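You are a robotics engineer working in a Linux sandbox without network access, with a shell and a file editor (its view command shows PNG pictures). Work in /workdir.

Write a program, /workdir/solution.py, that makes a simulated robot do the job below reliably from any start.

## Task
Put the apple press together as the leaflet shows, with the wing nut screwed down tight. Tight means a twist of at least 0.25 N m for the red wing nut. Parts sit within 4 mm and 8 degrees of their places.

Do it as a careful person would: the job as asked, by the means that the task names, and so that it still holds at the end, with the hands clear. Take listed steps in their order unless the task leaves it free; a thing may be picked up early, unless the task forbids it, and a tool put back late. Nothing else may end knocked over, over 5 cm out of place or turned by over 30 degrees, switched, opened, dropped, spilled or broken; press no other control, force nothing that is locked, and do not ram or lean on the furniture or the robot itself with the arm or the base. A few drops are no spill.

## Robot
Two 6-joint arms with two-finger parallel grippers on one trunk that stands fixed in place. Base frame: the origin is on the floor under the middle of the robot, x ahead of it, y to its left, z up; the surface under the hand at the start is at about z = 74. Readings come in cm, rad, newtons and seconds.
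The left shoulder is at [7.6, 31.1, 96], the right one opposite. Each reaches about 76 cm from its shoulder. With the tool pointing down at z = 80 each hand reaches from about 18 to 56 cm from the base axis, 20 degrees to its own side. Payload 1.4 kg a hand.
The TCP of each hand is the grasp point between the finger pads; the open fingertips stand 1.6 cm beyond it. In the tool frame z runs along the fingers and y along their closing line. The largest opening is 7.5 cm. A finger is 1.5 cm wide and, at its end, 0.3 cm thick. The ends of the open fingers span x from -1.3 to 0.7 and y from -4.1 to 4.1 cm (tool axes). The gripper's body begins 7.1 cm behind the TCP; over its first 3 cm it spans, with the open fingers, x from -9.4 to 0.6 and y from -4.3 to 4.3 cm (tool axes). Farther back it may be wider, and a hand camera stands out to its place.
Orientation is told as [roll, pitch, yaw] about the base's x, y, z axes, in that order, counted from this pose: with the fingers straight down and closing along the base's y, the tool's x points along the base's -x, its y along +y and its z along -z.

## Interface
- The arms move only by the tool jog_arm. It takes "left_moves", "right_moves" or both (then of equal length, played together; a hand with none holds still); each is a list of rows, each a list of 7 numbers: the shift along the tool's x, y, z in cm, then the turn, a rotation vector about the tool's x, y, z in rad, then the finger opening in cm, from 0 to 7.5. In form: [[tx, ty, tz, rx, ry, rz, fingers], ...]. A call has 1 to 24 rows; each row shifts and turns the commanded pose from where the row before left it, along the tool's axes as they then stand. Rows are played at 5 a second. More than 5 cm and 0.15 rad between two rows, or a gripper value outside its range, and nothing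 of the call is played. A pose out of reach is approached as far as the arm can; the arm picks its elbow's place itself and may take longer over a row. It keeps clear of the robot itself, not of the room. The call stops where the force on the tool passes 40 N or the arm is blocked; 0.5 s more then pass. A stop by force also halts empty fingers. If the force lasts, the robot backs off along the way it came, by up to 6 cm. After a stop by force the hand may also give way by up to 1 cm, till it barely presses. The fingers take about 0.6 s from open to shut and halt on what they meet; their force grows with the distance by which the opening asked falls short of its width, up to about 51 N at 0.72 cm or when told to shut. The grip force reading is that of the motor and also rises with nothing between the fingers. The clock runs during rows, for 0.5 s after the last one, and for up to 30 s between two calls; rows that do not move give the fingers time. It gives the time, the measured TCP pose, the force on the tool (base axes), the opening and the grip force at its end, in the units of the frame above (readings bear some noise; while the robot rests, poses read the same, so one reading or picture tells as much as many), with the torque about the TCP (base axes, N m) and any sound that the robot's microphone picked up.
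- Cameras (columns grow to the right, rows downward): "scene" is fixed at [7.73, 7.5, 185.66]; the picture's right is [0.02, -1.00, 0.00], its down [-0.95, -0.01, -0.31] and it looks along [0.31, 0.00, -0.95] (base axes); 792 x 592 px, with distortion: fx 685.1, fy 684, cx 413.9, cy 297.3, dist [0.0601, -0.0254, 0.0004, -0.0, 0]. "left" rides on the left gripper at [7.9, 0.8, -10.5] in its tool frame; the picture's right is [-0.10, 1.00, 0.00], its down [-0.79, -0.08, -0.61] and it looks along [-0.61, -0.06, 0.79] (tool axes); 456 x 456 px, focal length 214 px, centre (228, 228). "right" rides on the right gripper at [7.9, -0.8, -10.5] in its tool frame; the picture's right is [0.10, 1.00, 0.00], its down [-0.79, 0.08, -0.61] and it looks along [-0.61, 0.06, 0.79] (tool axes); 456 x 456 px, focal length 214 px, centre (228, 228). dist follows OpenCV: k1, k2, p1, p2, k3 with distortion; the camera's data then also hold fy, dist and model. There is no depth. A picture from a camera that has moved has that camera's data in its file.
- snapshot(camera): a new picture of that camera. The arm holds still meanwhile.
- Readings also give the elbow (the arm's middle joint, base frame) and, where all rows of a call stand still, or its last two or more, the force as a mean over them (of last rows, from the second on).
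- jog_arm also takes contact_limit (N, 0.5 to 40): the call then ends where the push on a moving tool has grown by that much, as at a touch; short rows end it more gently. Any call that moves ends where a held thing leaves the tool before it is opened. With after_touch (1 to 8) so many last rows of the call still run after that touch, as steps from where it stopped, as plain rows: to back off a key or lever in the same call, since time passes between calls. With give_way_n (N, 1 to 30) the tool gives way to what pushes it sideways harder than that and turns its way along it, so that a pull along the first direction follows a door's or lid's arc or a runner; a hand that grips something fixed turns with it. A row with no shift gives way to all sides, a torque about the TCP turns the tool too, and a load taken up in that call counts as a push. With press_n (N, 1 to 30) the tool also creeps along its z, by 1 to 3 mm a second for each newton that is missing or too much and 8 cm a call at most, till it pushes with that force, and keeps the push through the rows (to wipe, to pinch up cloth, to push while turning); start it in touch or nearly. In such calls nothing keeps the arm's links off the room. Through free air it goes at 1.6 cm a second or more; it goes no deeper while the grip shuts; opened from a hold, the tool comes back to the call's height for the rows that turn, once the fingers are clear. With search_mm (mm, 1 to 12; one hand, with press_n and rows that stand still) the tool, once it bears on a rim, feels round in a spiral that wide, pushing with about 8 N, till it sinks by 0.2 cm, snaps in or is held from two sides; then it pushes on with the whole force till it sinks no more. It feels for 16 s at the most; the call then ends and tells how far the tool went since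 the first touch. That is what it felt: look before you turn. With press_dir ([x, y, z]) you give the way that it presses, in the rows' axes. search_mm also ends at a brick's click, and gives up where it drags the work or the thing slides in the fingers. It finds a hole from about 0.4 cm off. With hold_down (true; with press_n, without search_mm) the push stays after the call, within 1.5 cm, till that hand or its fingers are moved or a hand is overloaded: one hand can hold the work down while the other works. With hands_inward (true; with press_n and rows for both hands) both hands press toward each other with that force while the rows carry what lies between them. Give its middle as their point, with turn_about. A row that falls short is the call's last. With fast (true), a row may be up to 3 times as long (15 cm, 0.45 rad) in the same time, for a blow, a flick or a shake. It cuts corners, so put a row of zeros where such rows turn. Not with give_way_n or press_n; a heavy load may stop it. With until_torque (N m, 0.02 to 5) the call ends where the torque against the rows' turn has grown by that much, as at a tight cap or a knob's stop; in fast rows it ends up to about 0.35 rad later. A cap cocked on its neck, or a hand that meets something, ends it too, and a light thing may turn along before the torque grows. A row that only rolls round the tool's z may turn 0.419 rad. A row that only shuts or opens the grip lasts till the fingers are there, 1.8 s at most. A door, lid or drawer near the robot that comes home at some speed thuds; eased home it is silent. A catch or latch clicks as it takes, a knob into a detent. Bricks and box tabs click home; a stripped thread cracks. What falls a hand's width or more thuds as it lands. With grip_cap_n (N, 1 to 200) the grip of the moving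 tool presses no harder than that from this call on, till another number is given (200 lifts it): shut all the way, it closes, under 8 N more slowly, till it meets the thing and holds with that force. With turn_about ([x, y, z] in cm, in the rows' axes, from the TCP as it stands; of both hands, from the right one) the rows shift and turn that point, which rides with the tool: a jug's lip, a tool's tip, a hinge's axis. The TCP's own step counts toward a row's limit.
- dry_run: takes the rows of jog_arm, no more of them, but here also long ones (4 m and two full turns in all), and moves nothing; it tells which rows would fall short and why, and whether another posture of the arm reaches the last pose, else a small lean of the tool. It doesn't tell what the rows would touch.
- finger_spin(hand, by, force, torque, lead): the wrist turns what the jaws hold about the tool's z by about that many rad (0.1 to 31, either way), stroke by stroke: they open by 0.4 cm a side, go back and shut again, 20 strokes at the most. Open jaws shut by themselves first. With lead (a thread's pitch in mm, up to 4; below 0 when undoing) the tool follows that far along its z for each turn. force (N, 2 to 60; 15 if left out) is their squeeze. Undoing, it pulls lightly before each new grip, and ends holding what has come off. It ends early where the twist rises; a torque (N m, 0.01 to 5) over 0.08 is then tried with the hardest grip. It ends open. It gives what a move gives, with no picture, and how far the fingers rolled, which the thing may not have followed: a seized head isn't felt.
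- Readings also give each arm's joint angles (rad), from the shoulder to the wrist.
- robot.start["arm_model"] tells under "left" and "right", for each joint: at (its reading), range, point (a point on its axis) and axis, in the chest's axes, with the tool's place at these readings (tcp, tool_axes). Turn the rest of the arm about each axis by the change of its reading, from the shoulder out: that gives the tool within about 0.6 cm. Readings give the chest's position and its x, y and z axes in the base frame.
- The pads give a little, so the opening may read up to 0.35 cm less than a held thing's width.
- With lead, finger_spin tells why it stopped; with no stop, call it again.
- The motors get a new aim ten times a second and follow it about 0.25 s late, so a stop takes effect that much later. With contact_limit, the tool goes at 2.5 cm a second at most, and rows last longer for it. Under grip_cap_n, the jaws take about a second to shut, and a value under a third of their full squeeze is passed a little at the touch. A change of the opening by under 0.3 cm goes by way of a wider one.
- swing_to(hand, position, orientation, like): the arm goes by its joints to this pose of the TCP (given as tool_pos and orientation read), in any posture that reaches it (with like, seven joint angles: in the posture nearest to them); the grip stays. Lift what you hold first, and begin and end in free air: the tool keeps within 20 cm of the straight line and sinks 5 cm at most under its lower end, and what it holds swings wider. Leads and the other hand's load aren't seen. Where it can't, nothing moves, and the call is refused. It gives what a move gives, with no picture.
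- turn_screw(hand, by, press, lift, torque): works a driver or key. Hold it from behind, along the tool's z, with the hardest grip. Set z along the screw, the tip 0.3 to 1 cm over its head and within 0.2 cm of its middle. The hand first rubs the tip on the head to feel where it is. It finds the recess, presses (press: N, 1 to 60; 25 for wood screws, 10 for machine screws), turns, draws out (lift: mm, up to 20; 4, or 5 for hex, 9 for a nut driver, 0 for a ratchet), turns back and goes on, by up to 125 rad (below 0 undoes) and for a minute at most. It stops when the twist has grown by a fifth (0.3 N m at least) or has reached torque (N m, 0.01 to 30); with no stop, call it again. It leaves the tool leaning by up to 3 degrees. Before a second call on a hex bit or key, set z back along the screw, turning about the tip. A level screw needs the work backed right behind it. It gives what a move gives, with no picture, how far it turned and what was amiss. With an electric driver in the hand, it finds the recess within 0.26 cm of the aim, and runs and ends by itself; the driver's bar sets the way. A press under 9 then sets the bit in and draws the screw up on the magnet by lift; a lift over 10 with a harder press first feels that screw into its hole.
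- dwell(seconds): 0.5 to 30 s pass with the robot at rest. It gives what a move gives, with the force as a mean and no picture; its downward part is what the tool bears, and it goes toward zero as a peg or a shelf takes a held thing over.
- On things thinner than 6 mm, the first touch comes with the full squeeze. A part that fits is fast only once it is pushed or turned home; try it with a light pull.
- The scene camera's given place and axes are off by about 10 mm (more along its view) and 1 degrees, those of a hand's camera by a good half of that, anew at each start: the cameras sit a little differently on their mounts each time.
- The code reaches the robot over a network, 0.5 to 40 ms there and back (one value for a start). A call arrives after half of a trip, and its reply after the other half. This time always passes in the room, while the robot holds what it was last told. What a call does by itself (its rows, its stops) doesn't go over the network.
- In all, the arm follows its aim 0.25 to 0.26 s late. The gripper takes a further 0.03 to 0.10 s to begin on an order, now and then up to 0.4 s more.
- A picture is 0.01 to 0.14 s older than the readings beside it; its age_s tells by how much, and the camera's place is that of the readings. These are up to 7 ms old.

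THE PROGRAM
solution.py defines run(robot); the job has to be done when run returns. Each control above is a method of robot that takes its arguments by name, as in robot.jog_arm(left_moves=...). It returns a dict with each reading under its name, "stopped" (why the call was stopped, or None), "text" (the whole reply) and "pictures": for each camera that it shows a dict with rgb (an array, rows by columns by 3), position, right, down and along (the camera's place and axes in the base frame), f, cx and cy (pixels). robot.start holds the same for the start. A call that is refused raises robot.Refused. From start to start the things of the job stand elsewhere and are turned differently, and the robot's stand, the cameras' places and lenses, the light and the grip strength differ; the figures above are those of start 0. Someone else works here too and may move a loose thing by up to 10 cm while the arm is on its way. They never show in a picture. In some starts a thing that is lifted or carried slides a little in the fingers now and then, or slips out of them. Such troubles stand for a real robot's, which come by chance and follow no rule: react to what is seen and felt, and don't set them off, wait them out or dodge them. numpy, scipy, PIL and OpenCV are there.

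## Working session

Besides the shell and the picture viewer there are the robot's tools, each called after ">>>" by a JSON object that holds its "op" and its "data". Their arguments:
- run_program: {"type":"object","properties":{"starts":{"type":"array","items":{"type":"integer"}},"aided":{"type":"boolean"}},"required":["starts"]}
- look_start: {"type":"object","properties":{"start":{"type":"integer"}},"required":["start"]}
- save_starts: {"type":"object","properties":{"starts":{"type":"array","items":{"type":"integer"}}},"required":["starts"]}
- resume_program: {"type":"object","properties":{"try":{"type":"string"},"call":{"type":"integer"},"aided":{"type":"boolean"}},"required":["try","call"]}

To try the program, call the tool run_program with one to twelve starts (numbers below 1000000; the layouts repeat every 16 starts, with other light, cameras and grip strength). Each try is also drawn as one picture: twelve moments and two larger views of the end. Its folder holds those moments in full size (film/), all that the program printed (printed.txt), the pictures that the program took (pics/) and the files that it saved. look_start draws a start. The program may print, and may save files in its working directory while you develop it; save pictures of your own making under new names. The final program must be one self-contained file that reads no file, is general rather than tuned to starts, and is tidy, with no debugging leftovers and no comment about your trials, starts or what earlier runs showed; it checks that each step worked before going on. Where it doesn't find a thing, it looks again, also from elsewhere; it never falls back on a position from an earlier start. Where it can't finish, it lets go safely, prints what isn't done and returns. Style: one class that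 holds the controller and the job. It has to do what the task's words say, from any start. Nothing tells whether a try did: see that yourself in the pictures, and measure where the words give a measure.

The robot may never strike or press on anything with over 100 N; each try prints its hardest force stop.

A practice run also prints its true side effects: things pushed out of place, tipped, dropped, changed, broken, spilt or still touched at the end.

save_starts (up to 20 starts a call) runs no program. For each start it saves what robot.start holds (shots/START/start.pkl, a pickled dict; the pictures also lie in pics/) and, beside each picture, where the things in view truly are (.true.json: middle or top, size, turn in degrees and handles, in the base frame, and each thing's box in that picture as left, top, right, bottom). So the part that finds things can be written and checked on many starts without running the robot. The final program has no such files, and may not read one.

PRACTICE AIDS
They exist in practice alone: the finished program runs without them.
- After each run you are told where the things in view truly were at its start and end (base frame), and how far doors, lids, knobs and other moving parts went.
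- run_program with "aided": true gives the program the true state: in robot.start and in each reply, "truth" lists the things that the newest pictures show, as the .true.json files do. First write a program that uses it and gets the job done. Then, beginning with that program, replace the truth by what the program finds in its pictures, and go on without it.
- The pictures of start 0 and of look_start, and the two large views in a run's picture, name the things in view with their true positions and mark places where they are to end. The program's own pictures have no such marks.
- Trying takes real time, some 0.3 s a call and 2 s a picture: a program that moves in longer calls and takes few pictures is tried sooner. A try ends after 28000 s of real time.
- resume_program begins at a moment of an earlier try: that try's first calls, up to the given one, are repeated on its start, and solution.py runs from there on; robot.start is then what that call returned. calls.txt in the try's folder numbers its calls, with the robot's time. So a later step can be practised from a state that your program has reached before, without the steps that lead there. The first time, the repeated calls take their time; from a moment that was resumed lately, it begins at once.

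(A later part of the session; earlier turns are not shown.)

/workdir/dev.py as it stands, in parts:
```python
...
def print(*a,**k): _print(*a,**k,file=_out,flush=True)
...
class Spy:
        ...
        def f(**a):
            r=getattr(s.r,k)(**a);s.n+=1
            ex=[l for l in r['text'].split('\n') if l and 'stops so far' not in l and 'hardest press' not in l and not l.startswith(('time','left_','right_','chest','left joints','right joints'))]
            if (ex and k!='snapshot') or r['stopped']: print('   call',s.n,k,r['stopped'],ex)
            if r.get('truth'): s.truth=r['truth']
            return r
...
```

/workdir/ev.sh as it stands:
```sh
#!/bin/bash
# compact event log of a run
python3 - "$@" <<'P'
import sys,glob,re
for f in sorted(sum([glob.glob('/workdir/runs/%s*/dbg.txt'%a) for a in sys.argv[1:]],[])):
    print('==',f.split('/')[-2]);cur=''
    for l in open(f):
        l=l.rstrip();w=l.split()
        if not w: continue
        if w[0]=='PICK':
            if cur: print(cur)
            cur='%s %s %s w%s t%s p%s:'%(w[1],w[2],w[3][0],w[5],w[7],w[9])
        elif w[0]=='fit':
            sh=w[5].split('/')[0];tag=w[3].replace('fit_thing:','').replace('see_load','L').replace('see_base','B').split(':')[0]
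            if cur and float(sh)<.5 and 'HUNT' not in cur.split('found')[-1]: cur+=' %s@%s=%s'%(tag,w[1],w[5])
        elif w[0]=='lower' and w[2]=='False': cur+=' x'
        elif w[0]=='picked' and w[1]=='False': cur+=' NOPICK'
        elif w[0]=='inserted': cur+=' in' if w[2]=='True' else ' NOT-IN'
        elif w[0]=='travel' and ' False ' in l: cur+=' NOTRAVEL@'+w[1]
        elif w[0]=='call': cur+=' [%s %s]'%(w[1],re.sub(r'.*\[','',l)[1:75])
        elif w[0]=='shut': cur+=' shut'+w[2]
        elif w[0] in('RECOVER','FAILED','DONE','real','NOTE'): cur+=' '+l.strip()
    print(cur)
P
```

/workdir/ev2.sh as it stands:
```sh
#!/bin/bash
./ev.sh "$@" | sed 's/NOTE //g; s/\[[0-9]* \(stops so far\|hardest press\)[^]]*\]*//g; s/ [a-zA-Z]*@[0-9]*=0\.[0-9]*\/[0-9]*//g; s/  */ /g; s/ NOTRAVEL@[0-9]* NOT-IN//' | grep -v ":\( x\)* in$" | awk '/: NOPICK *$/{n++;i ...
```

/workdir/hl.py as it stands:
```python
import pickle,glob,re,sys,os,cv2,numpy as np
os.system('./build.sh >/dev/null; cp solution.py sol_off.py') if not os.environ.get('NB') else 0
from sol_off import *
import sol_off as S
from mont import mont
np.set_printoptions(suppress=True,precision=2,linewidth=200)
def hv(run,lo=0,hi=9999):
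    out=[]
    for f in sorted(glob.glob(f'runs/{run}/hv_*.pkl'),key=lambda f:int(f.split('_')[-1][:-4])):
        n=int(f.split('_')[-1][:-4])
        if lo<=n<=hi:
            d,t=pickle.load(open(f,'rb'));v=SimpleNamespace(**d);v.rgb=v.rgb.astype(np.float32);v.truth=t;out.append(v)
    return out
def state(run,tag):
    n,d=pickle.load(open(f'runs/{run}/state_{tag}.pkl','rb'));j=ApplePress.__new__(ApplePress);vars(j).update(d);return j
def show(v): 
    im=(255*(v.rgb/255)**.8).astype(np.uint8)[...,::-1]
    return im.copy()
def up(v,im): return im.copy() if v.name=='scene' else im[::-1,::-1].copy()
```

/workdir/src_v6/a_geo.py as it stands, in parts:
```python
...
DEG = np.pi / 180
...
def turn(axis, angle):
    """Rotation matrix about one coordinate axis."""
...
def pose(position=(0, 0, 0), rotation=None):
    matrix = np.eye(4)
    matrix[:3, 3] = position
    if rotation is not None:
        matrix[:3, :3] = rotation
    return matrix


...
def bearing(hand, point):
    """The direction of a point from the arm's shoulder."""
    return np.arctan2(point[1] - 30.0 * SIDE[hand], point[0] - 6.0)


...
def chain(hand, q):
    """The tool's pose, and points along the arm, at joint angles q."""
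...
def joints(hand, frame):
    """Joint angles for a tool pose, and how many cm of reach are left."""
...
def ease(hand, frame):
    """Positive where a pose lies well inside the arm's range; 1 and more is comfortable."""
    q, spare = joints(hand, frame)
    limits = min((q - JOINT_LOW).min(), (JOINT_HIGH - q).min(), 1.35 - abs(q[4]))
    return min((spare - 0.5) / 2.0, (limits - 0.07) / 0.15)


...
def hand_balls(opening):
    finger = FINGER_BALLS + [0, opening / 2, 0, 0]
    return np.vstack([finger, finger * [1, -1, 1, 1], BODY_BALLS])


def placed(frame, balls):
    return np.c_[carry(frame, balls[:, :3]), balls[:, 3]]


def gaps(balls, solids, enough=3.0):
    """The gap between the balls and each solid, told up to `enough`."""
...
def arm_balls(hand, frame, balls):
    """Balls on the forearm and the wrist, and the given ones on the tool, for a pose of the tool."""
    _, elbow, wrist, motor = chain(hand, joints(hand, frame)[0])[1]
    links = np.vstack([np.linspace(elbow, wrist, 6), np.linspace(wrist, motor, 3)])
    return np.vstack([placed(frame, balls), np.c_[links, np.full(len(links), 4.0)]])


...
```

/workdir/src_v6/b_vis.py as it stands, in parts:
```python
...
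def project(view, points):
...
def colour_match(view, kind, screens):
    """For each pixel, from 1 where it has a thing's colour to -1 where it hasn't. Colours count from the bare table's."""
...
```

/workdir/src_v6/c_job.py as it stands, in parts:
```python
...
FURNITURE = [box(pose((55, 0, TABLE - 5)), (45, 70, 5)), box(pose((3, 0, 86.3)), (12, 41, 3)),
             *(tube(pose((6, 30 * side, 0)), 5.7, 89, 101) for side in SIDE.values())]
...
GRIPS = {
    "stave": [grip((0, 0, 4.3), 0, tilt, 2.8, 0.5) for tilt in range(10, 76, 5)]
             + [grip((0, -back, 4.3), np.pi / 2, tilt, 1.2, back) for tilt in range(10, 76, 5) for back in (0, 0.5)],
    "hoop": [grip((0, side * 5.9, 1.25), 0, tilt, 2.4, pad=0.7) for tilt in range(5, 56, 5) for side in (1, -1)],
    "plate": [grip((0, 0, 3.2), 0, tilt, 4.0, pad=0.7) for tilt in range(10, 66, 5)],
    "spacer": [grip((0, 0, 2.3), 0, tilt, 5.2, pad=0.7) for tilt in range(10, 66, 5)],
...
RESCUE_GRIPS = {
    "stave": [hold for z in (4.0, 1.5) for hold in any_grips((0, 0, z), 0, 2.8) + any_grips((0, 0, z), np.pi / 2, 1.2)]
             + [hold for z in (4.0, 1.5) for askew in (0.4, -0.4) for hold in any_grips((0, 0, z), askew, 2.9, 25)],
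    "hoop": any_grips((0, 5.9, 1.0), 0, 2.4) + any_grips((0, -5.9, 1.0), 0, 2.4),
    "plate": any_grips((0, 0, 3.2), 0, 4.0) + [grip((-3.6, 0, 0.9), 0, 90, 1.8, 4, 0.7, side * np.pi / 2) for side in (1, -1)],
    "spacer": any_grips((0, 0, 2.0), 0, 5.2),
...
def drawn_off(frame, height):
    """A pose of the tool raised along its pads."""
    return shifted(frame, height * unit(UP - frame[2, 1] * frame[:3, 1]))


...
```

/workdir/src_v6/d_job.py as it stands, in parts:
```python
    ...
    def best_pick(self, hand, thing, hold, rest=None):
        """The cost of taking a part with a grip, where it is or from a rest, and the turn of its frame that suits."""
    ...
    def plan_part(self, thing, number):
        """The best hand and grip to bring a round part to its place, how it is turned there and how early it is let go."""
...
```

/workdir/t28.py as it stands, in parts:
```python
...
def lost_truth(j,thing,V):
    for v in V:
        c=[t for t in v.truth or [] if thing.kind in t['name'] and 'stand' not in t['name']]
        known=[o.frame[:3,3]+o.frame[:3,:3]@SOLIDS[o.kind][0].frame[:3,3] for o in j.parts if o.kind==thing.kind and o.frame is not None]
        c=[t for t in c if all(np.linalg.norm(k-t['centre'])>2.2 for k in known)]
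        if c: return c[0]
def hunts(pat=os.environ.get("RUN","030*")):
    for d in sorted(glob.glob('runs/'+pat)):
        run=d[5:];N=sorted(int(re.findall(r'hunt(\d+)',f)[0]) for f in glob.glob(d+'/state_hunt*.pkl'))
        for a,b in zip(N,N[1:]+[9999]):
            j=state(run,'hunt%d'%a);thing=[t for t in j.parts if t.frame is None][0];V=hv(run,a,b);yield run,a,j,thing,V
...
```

```bash
cd /workdir; W=360 ./ev2.sh 031_start | head -80
```

```text
== 031_start64
84 stave r w1.2 t50 p6: DROP stave at [43.6 7.6 86.3] HUNT stave@94 id [44. 9. 77.] found@106 [43.69 8.75 78.98] lean 0 [([43.8, 9.9, 79.0], -90.0, 0)]
137 stave l w1.2 t45 p5: DROP stave at [ 41.2 -15.4 87.8] HUNT stave@150 id [ 34. -18. 76.] found@159 [ 29.24 -18.07 74.73] lean 90 [([30.2, -17.7, 74.6], 28.0, 90)]
159 stave r w2.8 t60 pmove: setdown@167 True
182 stave r w1.2 t30 p5: x x cross@220 True [2. 0.8 0.8 0.2 0.1 0.4] in
239 stave l w1.2 t30 p4: NOPICK
427 stave l w1.2 t25 p1: DROP stave at [42.1 9.6 85. ] HUNT stave@437 id [38. 6. 75.] found@446 [33.93 5.72 74.72] lean 89 [([34.4, 6.4, 74.6], -87.0, 90)]
446 stave l w2.8 t60 pmove: setdown@454 True
470 stave l w1.2 t35 p1: NOPICK HUNT stave@474 id [36. 6. 75.] found@483 [31.52 3.26 74.65] lean 90 [([32.1, 3.9, 74.6], 31.0, 90)]
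483 stave l w2.8 t60 pmove: setdown@492 True
637 spacer r w5.2 t25 p12: NOPICK HUNT spacer@640 id [ 31. -39. 76.] found@647 [ 28.61 -38.79 74. ] lean 0 [([30.3, -38.3, 75.7], -139.0, 0)]
754 nut r w2.5 t25 p15: NOT-IN setdown@767 True HUNT nut@779 id [ 38. -30. 75.] found@786 [ 35.92 -30.07 73.92] lean 0 [([37.3, -29.5, 75.5], 0.0, 0)]
786 nut r w2.5 t20 p15: thread@813 True in [950 stopped in row 24 (right hand): the torque grew by the amount asked; the c] DONE real 2845 s sim 1786 s
== 031_start67
65 stave r w1.2 t40 p6: DROP stave at [49.7 -9.6 86.3] HUNT stave@76 id [51. -6. 79.] found@85 [49.78 -6.36 79.66] lean 77 [([50.0, -6.7, 79.8], 82.0, 102)]
85 stave r w2.8 t45 pmove: setdown@93 True
136 stave l w1.2 t40 p8: DROP stave at [50.1 19.6 88.1] [147 heard: thud']] HUNT stave@148 id [47. 22. 75.] found@157 [44.86 25.61 75.4 ] lean 90 [([45.3, 25.4, 75.4], 24.0, 90)]
186 stave l w1.2 t45 p8: x x cross@224 True [ 1.8 -4.1 -0.7 -1.1 -0.3 -0.2] in
301 stave l w1.2 t30 p2: [306 stopped in row 5 (left hand): the force on the tool changed by as much as ] NOPICK
311 stave l w1.2 t25 p2: [316 stopped in row 4 (left hand): the force on the tool changed by as much as ] NOPICK
321 stave l w1.2 t35 p9: DROP stave at [38.6 24.4 91.2] HUNT stave@331 id [44. 17. 79.] found@339 [49.03 17.96 74.62] lean 90 [([49.4, 17.8, 74.6], 85.0, 90)]
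339 stave l w2.8 t90 pmove: setdown@347 True HUNT stave@358 id [33. 6. 75.] found@367 [33.03 5.92 74.67] lean 89 [([33.5, 5.8, 74.6], -25.0, 90)]
367 stave r w2.8 t60 pmove: setdown@378 True
393 stave l w1.2 t50 p9: x x cross@435 True [ 0.4 -0.5 2. -0.7 -0.3 -0.2] in
538 hoop l w2.4 t20 p10: NOPICK HUNT hoop@542 id [54. 30. 76.] found@549 [60.25 31.63 74. ] lean 0 [([60.4, 31.5, 74.9], -101.0, 0)]
717 nut r w2.5 t25 p15: thread@745 False thread@763 True in [899 stopped in row 16 (right hand): the torque grew by the amount asked; the c] DONE real 2703 s sim 1722 s
== 031_start69
125 stave r w1.2 t35 p1: DROP stave at [44.9 7.8 85. ] HUNT stave@138 id [44. 1. 75.] found@148 [43.55 4.89 74.62] lean 90 [([42.7, 6.8, 74.6], 99.0, 90)]
148 stave l w2.8 t90 pmove: setdown@157 True HUNT stave@169 id [36. 0. 75.] found@178 [35.88 -0.46 74.62] lean 90 [([35.3, 1.1, 74.6], 55.0, 90)]
178 stave l w2.8 t75 pmove: setdown@187 True
262 stave r w1.2 t50 p7: DROP stave at [59.9 -2.3 99.2] HUNT stave@272 id [ 68. -13. 76.] found@282 [ 69.49 -17.18 75.43] lean 90 [([69.4, -14.8, 75.4], 7.0, 90)]
310 stave r w1.2 t55 p6: x x cross@354 True [ 0.5 -0. 1.5 -1.8 2.1 -0.4] x in
384 stave l w1.2 t55 p5: DROP stave at [39.3 19.2 84.6] HUNT stave@396 id [44. 10. 77.] found@404 [41.83 13.96 77.29] lean 90 [([40.5, 15.5, 77.4], -160.0, 90)]
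404 stave l w2.8 t60 pmove: setdown@412 True
456 stave l w1.2 t40 p4: x in FAILED neither hand can get at the stave real 1548 s sim 1006 s
== 031_start71
69 stave r w1.2 t30 p6: DROP stave at [35. 0.1 87.1] [78 heard: thud']] HUNT stave@79 id [68. 4. 78.] found@105 [70.2 1.2 77.38] lean 80 [([55.1, -5.3, 83.0], -18.0, 0)]
105 stave l w1.2 t45 pmove: NOPICK HUNT stave@117 id [68. 4. 78.] id [36. 20. 87.] found@178 [32.96 28.35 79.39] lean 90 [([31.5, 26.8, 80.0], -88.0, 0)]
249 stave l w2.9 t105 pmove: NOPICK HUNT stave@252 id [38. 24. 82.] found@262 [33.99 31.37 77.64] lean 89 [([31.3, 31.0, 80.0], -88.0, 0)]
262 stave l w2.8 t75 pmove: NOPICK HUNT stave@271 id [38. 29. 81.] found@278 [34.26 31. 78.31] lean 89 [([31.3, 31.0, 80.0], -88.0, 0)]
278 stave l w1.2 t65 p5: NOPICK HUNT stave@289 id [38. 24. 82.] found@296 [30.17 27.98 80.8 ] lean 8 [([31.5, 26.8, 80.0], -88.0, 0)]
296 stave r w1.2 t40 p5: NOPICK HUNT stave@301 id [38. 24. 82.] found@316 [34.6 28.76 76.92] lean 85 [([37.5, 27.1, 80.0], -88.0, 0)]
347 stave l w2.8 t105 pmove: NOPICK HUNT stave@357 id [42. 26. 75.] found@364 [37.79 23.39 81.43] lean 1 [([38.3, 24.0, 80.0], -86.0, 0)]
395 stave l w1.2 t30 p4: NOPICK
410 stave l w1.2 t35 p4: NOPICK
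516 stave l w1.2 t25 p4: DROP stave at [43.2 18.9 84.5] HUNT stave@526 id [42. 18. 79.] found@534 [42.75 18.83 76.77] lean 66 [([43.1, 19.5, 76.7], -175.0, 66)]
534 stave l w1.2 t15 p1: NOPICK HUNT stave@538 id [42. 19. 76.] found@546 [42.75 18.81 76.73] lean 67 [([43.1, 19.5, 76.7], -175.0, 66)]
546 stave l w2.8 t45 pmove: setdown@554 True
599 stave l w1.2 t20 p0: NOPICK
611 stave l w1.2 t20 p0: NOPICK
751 stave l w1.2 t30 p1: NOPICK FAILED the same step keeps going wrong real 2762 s sim 1902 s
== 031_start74
67 stave r w1.2 t35 p6: DROP stave at [ 49. -10.2 96. ] [76 heard: thud, thud']] HUNT stave@77 id [ 58. -18. 76.] found@85 [ 58.04 -21.62 74.65] lean 89 [([58.3, -21.7, 74.6], 164.0, 90)]
85 stave r w2.8 t60 pmove: setdown@94 True
138 stave r w1.2 t50 p6: x x cross@182 True [ 0. 0.1 1.4 -1.1 1.4 0.1] x in
212 stave l w1.2 t30 p9: DROP stave at [41. 19.1 92.8] [222 heard: thud']] HUNT stave@223 id [50. 14. 75.] found@231 [48.62 17.78 75.24] lean 90 [([49.0, 17.7, 75.2], -158.0, 90)]
231 stave l w2.9 t60 pmove: setdown@240 True
416 stave l w1.2 t25 p1: DROP stave at [35.8 12. 90.9] [425 heard: thud']] HUNT stave@426 id [44. 2. 89.] found@440 [45.93 0.4 86.44] lean 0 [([47.9, 1.1, 83.0], -126.0, 0)]
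440 stave l w1.2 t35 p1: NOPICK HUNT stave@449 id [48. 0. 89.] found@461 [48.79 -1.37 84.08] lean 0 [([50.0, -1.7, 83.0], 18.0, 180)]
461 stave r w2.8 t30 pmove: NOPICK HUNT stave@473 id [48. -5. 89.] found@484 [48. -3.32 84.79] lean 3 [([50.0, -1.7, 83.0], 19.0, 180)]
484 stave l w1.2 t70 p2: NOPICK HUNT stave@490 id [48. -6. 89.] found@501 [46.81 -6.48 85.71] lean 0 [([47.9, -8.1, 83.0], -54.0, 0)]
501 stave r w1.2 t40 p1: NOPICK HUNT stave@512 id [45. -8. 89.] found@524 [46.63 -7.23 85.6 ] lean 11 [([47.9, -8.1, 83.0], -54.0, 0)]
524 stave r w1.2 t45 p1: NOPICK HUNT stave@528 id [45. -8. 90.] found@543 [49.56 -1.84 82.98] lean 1 [([50.0, -1.7, 83.0], 19.0, 180)]
543 stave l w1.2 t30 p1: NOPICK HUNT stave@548 id [48. -1. 86.] found@559 [46.39 -7.4 84.46] lean 7 [([47.9, -8.1, 83.0], -54.0, 0)]
559 stave r w2.8 t30 p2: NOPICK HUNT stave@565 id [48. -6. 88.] found@577 [46.67 -7.77 85.74] lean 3 [([47.9, -8.1, 83.0], -54.0, 0)]
577 stave r w1.2 t15 p1: NOPICK HUNT stave@580 id [46. -8. 89.] found@591 [49.6 -5.52 83.11] lean 1 [([50.0, -5.3, 83.0], -18.0, 0)]
591 stave r w1.2 t30 p1: setdown@600 NOTRAVEL@600 False setdown@601 NOTRAVEL@601 False setdown@602 NOTRAVEL@602 False FAILED there is no way to set the stave down real 2005 s sim 1420 s [604 stopped in row 3 (right hand): the force on the tool changed by as much as]
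== 031_start76
106 stave l w1.2 t25 p8: DROP stave at [30.6 31.5 91.1] HUNT stave@117 id [30. 38. 76.] found@125 [32.36 41.62 74.62] lean 90 [([33.7, 41.1, 74.6], -28.0, 90)]
125 stave l w2.8 t60 pmove: setdown@134 True
236 stave l w1.2 t25 p3: DROP stave at [34.1 9.2 85.4] HUNT stave@246 id [42. 10. 76.] found@256 [41.99 9.51 75.42] lean 90 [([42.5, 8.9, 75.4], 134.0, 90)]
354 stave l w1.2 t10 p0: DROP stave at [32.5 17.3 84.7] HUNT stave@365 id [35. 11. 75.] found@376 [32.12 13.58 77.32] lean 90 [([32.8, 13.1, 77.4], 106.0, 90)]
376 stave r w2.9 t75 pmove: setdown@387 [394 the right forearm leant on something, up to 4 N']] [395 the right forearm leant on something, up to 7 N']] [396 the right forearm leant on something, up to 8 N']] [397 the right forearm leant on something, up to 12 N']] [398 the right forearm leant on something, up to 15 N']] [399 the right forearm leant on someth
435 stave l w2.8 t25 pmove: setdown@444 True
458 stave l w1.2 t30 p1: x cross@520 True [-10.2 -9. 10.8 -7.3 11.1 0.2] in
683 collar r w3.6 t15 p14: in HUNT collar@710 id [44. -4. 90.] found@733 [44.34 -2.91 89.3 ] lean 0 [([44.5, -3.6, 89.9], 59.0, 0)]
733 nut l w2.5 t30 p15: thread@763 True in [900 stopped in row 18 (right hand): the torque grew by the amount asked; the c] DONE real 2632 s sim 1730 s
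```

```bash
cd /workdir && f(){ awk "/^PICK $2 /{p=1} p{print; if(++n>=$3) exit}" runs/031_start$1/dbg.txt | grep -v "see_base" | cut -c1-${4:-175}; echo; }; f 64 239 6; f 67 301 6; f 67 311 6;  f 64 754 14; f 76 376 26 150 | grep -v "call 39[5-9]"
```

```text
PICK 239 stave left w 1.2 tilt 30 place 4 early 0.0 cost 8.0 [44.99 29.98 80.96]
  travel 240 right [ 24. -47. 104.] True 7.0s t=558 off [-0.02  0.08  0.17 -0.34 -0.11 -0.35]
  travel 242 left [44.96 29.9  88.86] True 3.5s t=564 off [-0.15  0.07  0.05 -0.02  0.18  0.63]
   fit 243 left fit_thing:rack share 0.38/300 [-0.03  0.1  -0.01  0.08  0.16 -0.55] sd [0.2 0.2 0.2 0.1 0.1 0.1]
  picked False 2.55
  step None 17 s

PICK 301 stave left w 1.2 tilt 30 place 2 early 0.0 cost 6.2 [38.83 24.56 79.83]
  travel 303 left [38.85 24.51 87.73] True 3.7s t=639 off [-0.04 -0.11 -0.02  0.1   0.15 -0.78]
   fit 304 left fit_thing:rack share 0.51/191 [-0.07  0.07  0.1   0.05 -0.09  0.05] sd [0.2 0.1 0.2 0.1 0.1 0.1]
   fit 304 left fit_thing:stave share 0.39/61 [-0.14  0.74  0.04 -3.92 -0.23  0.14] sd [1.3 0.3 0.8 0.3 0.7 0.5]
   call 306 jog_arm stopped in row 5 (left hand): the force on the tool changed by as much as was asked; the commanded pose now lies on the row's line, as far along as the too
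  picked False 2.49

PICK 311 stave left w 1.2 tilt 25 place 2 early 0.0 cost 6.4 [39.02 24.57 80.  ]
  travel 313 left [39.02 24.57 87.9 ] True 2.5s t=662 off [-0.03  0.05  0.   -0.12  0.17 -0.12]
   fit 314 left fit_thing:rack share 0.52/211 [-0.31 -0.08 -0.08  0.47  0.08 -0.34] sd [0.2 0.1 0.2 0.1 0.1 0.1]
   fit 314 left fit_thing:stave share 0.40/67 [-0.14  0.68  0.02 -4.39 -0.45  0.22] sd [1.2 0.3 0.9 0.4 0.7 0.5]
   call 316 jog_arm stopped in row 4 (left hand): the force on the tool changed by as much as was asked; the commanded pose now lies on the row's line, as far along as the too
  picked False 2.49

PICK 754 nut right w 2.5 tilt 25 place 15 early 0.0 cost 3.4 [ 44.78 -44.66  74.  ]
  travel 756 right [ 44.61 -44.41  79.53] True 3.4s t=1402 off [-0.07  0.11 -0.   -0.11  0.15  0.22]
   fit 757 right fit_thing:nut share 0.56/97 [-0.99 -0.12 -0.18  0.09  0.06 -1.61] sd [0.5 0.8 0.8 0.3 0.3 0.4]
   fit 759 right fit_thing:nut share 0.59/98 [-0.01  0.05  0.01  0.01 -0.03  0.28] sd [0.6 0.9 0.8 0.3 0.3 0.3]
  picked True 2.43
  travel 766 right [48.77 -4.25 95.  ] True 7.7s t=1417 off [-0.1  -0.17 -0.2   0.03 -0.15 -0.27]
   fit 767 right see_load:nut share 0.41/75 [-0.06  0.08 -0.06  0.05  0.29  0.03] sd [0.7 0.2 0.4 0.5 0.4 0.3]
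   fit 767 right see_load:nut share 0.48/68 [-0.08  0.01 -0.05 -2.01  0.79 -0.51] sd [1.6 0.4 0.9 0.9 0.6 0.3]
   fit 767 right see_load:nut share 0.50/68 [ 0.11 -0.08 -0.12 -3.23  0.62  0.34] sd [1.8 0.4 0.9 1.  0.6 0.5]
  inserted 767 False
  step None 23 s
NOTE setdown@767
  travel 768 right [ 36.24 -30.    79.32] True 8.1s t=1422 off [ 0.01 -0.18 -0.1  -0.39  0.2  -0.21]

PICK 376 stave right w 2.9 tilt 75 place move early 0.0 cost 37.0 [32.12 13.58 77.32]
  travel 378 left [ 24.  47. 104.] True 23.9s t=814 off [ 0.01  0.03 -0.07  0.2  -0.55 -0.38]
  travel 381 right [32.32  9.18 81.23] True 7.1s t=824 off [-0.14 -0.18  0.01  0.12  0.2  -0.4 ]
   fit 382 right fit_thing:stave share 0.65/135 [0.16 0.54 0.11 0.17 0.76 0.56] sd [0.1 1.  0.9 0.5 0.7 0.2]
  picked True 2.92
NOTE setdown@387
  travel 390 right [27.2  -9.46 86.07] True 23.2s t=848 off [-0.18 -0.12 -0.   -0.29 -0.11  0.73]
   fit 391 right see_load:stave share 0.82/61 [ 0.06 -0.2   0.06 -0.45  0.04  1.26] sd [0.4 0.9 1.3 0.4 0.3 1.2]
   call 394 jog_arm None ['the right forearm leant on something, up to 4 N']
   lower 4.0 True  [ 0.78  0.45  6.33  0.08  0.21 -0.14] [-0.2, 2.2, 6.0]
   call 400 jog_arm None ['the right forearm leant on something, up to 9 N']
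   call 401 jog_arm None ['the right forearm leant on something, up to 12 N']
   lower -4.0 True [0, -2, -2, -2] [ 1.72  0.44 -2.35  0.33  0.67 -0.3 ] [-0.3, 1.6, 8.5]
   call 402 jog_arm None ['the right forearm leant on something, up to 10 N']
   call 403 jog_arm None ['the right forearm leant on something, up to 5 N']
NOTE True
  step None 99 s
PICK 404 stave left w 1.2 tilt 15 place 0 early 0.0 cost 24.3 [27.   -9.   78.98]
  travel 406 right [ 24. -47. 104.] True 5.2s t=871 off [ 0.07  0.09  0.19  0.3   0.69 -0.17]
  travel 409 left [26.5  -9.01 86.88] True 4.3s t=880 off [ 0.27 -0.04 -0.05 -0.23 -0.17  0.5 ]
   fit 410 left fit_thing:stave share 0.85/93 [ 0.68 -0.18  0.1  -0.05  0.03  2.1 ] sd [0.8 0.1 0.9 0.1 0.2 0.5]
```

```bash
cd /workdir && cat > t33.py <<'E'
from t28 import *
ims=[]
for run,a,j,thing,V in hunts('031*'):
    if '%s/%d'%(run[9:],a) not in sys.argv[1:]: continue
    v=V[0];T=lost_truth(j,thing,V);print(run,a,T and T['centre'],thing.last)
    m=colour_match(v,thing.kind,v.screens);im=show(v);p=project(v,np.array([42,8,78.])).astype(int);r=130
    ims+=[cv2.resize(x[p[1]-r:p[1]+r,p[0]-r:p[0]+r],(440,440)) for x in [im,np.dstack([(127+127*m).astype(np.uint8)]*3)]]
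o=[cv2.imread(glob.glob('runs/031_start67/ov/%d_*'%n)[0])[::-1,::-1][300:740,236:676] for n in (304,314)]+[cv2.imread(glob.glob('runs/031_start64/ov/%d_*'%n)[0])[::-1,::-1][300:740,236:676] for n in (243,767)]
cv2.imwrite('v/a.jpg',np.vstack([np.hstack(ims),np.hstack(o)]))
E
python3 t33.py 71/79 74/426
```

```text
031_start71 79 [17.6, -7.3, 6.0] [ 37.86 -11.7   88.68]
031_start74 426 [35.3, 13.3, 81.8] [39.94  2.71 86.51]
```

View /workdir/v/a.jpg

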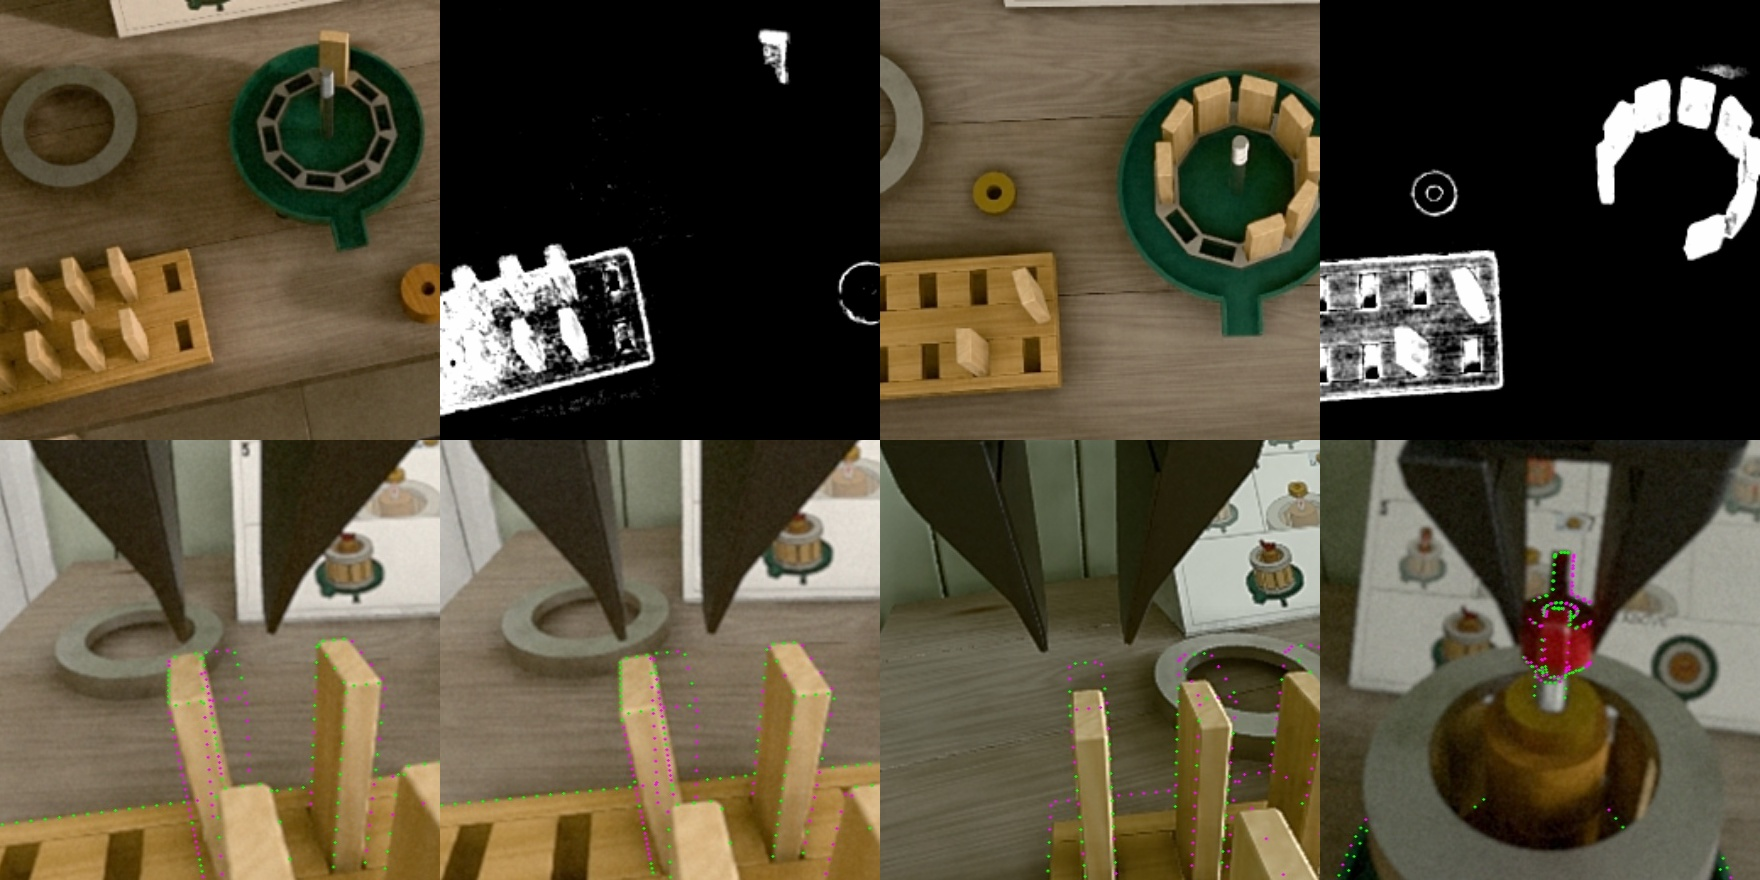

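```bash
cd /workdir && cat > t34.py <<'E'
from t28 import *
def rep(tag,hand,f):
    q=joints(hand,f)[0];P=chain(hand,q)[1];B=arm_balls(hand,f,np.zeros((0,4)))
    up_=np.c_[np.linspace(P[0],P[1],5)[2:],np.full(3,4.)]
    print(tag,hand,'tcp',f[:3,3],'q',q,'\n  elbow',P[1],'wrist',P[2],'motor',P[3],'links',gaps(B,FURNITURE,9),'upper',gaps(up_,FURNITURE[:2],9),'hand',gaps(placed(f,hand_balls(3)),FURNITURE,9),'ease %.1f'%ease(hand,f))
j=state('030_start61','15');w=j.plan_part(j.nut,15);rep('nut',w.hand,j.nut.frame@j.best_pick(w.hand,j.nut,w.hold)[1]@w.hold.frame)
for t in (40,35,15):
    h=[g for g in GRIPS['nut'] if abs(np.arccos(-g.frame[2,2])/DEG-t)<1][0];rep('nut%d'%t,'right',drawn_off(j.nut.frame@j.best_pick('right',j.nut,h)[1]@h.frame,3.6))
j=state('031_start76','hunt365');th=[t for t in j.parts if t.frame is None][0]
for h in RESCUE_GRIPS['stave']:
    if h.width==2.9 and abs(np.arccos(-h.frame[2,2])/DEG-75)<1:
        for a in np.arange(-2.4,2.5,.4):
            heading=np.arctan2(h.frame[1,2],h.frame[0,2]);f=pose((27,-9,78.98),turn(2,bearing('right',(27,-9))+a-heading))@h.frame
            if np.linalg.norm(f[:3,3]-[27.2,-9.46,83.07])<.25: rep('rest a=%.1f'%a,'right',f);break
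        else: continue
        break
j=state('030_start63','hunt99')
E
python3 t34.py 2>&1 | cut -c1-220; grep -A4 "^PICK 1[23][07] " runs/030_start63/dbg.txt | grep "travel\|PICK" | cut -c1-150
```

```text
nut right tcp [ 25.69 -27.72  75.9 ] q [ 0.12  0.16  2.68  0.24 -0.25  1.31] 
  elbow [ 12.2  -29.27 122.06] wrist [ 25.17 -27.73 100.48] motor [ 31.61 -26.96  93.5 ] links [9.   9.   9.   7.63] upper [9. 9.] hand [0.17 4.17 9.   9.  ] ease 2.1
nut40 right tcp [ 25.59 -27.47  79.36] q [ 0.5   0.1   2.62  0.53 -0.69  1.74] 
  elbow [ 10.14 -27.71 122.26] wrist [ 23.62 -20.27 102.28] motor [ 28.14 -17.77  94.27] links [9.   9.   9.   8.43] upper [9. 9.] hand [3.68 3.   9.   9.  ] ease 1.7
nut35 right tcp [ 25.61 -27.51  79.39] q [ 0.43  0.05  2.64  0.49 -0.61  1.64] 
  elbow [  9.09 -28.58 122.36] wrist [ 23.71 -21.87 102.93] motor [ 28.89 -19.49  95.3 ] links [9.   9.   9.   8.06] upper [9. 9.] hand [3.68 3.15 9.   9.  ] ease 2.3
nut15 right tcp [ 25.69 -27.72  79.5 ] q [ 0.12 -0.    2.63  0.45 -0.25  1.31] 
  elbow [  7.95 -29.77 122.4 ] wrist [ 25.17 -27.73 104.08] motor [ 31.61 -26.96  97.1 ] links [9.   9.   9.   8.18] upper [9. 9.] hand [3.77 4.17 9.   9.  ] ease 2.4
rest a=0.8 right tcp [27.01 -9.58 83.14] q [ 0.15  0.77  2.7  -0.8   1.28  2.06] 
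  elbow [ 26.18 -26.94 114.92] wrist [ 23.96 -27.28  89.79] motor [ 32.56 -25.98  85.89] links [7.89 4.98 9.   8.47] upper [9. 9.] hand [1.59 7.8  9.   9.  ] ease -0.4
PICK 127 stave right w 1.2 tilt 70 place 6 early 0.0 cost 17.0 [33.08 20.98 80.29]
  travel 130 right [32.58 21.01 88.19] False 4.5s t=375 off [ 0.47 -0.89  0.35  0.65  1.05 -0.2 ]
PICK 130 stave right w 1.2 tilt 70 place 6 early 0.0 cost 17.5 [33.08 20.98 80.29]
  travel 133 right [33.08 20.95 88.19] True 2.6s t=390 off [ 0.09  0.01  0.14  0.84  0.57 -0.02]
```

```bash
cd /workdir && ls && wc -l src/* && cat build.sh && cat ed.py
```

```text
__pycache__
an1.py
b1.pkl
b1.py
b2.py
b3.py
b4.py
bases.json
build.sh
c1.py
cp.py
crop.py
dbg.py
dev.py
drop.py
e.py
e1.py
e2.py
e3.py
ed.py
ev.sh
ev2.sh
f1.py
head.py
hl.py
kin.py
kin2.py
ld.py
lib0.py
mont.py
o1.txt
o2.txt
p1.py
p2.py
pics
pix.pkl
plot.py
runs
shots
sol_off.py
solution.py
src
src_v1
src_v2
src_v3
src_v4
src_v5
src_v6
start0
t1.py
t10.py
t11.py
t12.py
t13.py
t14.py
t15.py
t16.py
t17.py
t18.py
t19.py
t2.py
t20.py
t21.py
t22.py
t23.py
t24.py
t25.py
t26.py
t27.py
t28.py
t29.py
t3.py
t30.py
t31.py
t32.py
t33.py
t34.py
t4.py
t5.py
t6.py
t7.py
t8.py
t9.py
v
vis0.py
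x1.py
x10.py
x11.py
x12.py
x13.py
x14.py
x15.py
x16.py
x2.py
x3.py
x4.py
x5.py
x6.py
x7.py
x8.py
x9.py
  349 src/a_geo.py
  510 src/b_vis.py
  515 src/c_job.py
  518 src/d_job.py
    9 src/z_run.py
 1901 total
#!/bin/bash
# build.sh [experiment]  -> solution.py
cd /workdir
if [ -z "$1" ]; then cat src/a_geo.py src/b_vis.py src/c_job.py src/d_job.py src/z_run.py > solution.py
else cat src/a_geo.py src/b_vis.py src/c_job.py src/d_job.py dev.py $1 > solution.py; fi
python3 -m py_compile solution.py
B,C,D,A='src/b_vis.py','src/c_job.py','src/d_job.py','src/a_geo.py'
def sub(f,a,b,n=1):
    s=open(f).read();assert s.count(a)>=1,(f,a);assert n==0 or s.count(a)==n,(f,a,s.count(a));open(f,'w').write(s.replace(a,b))
def swap(f,start,end,new):
    s=open(f).read();a=s.index(start);b=s.index(end,a+1) if end else len(s);open(f,'w').write(s[:a]+new+s[b:])
```

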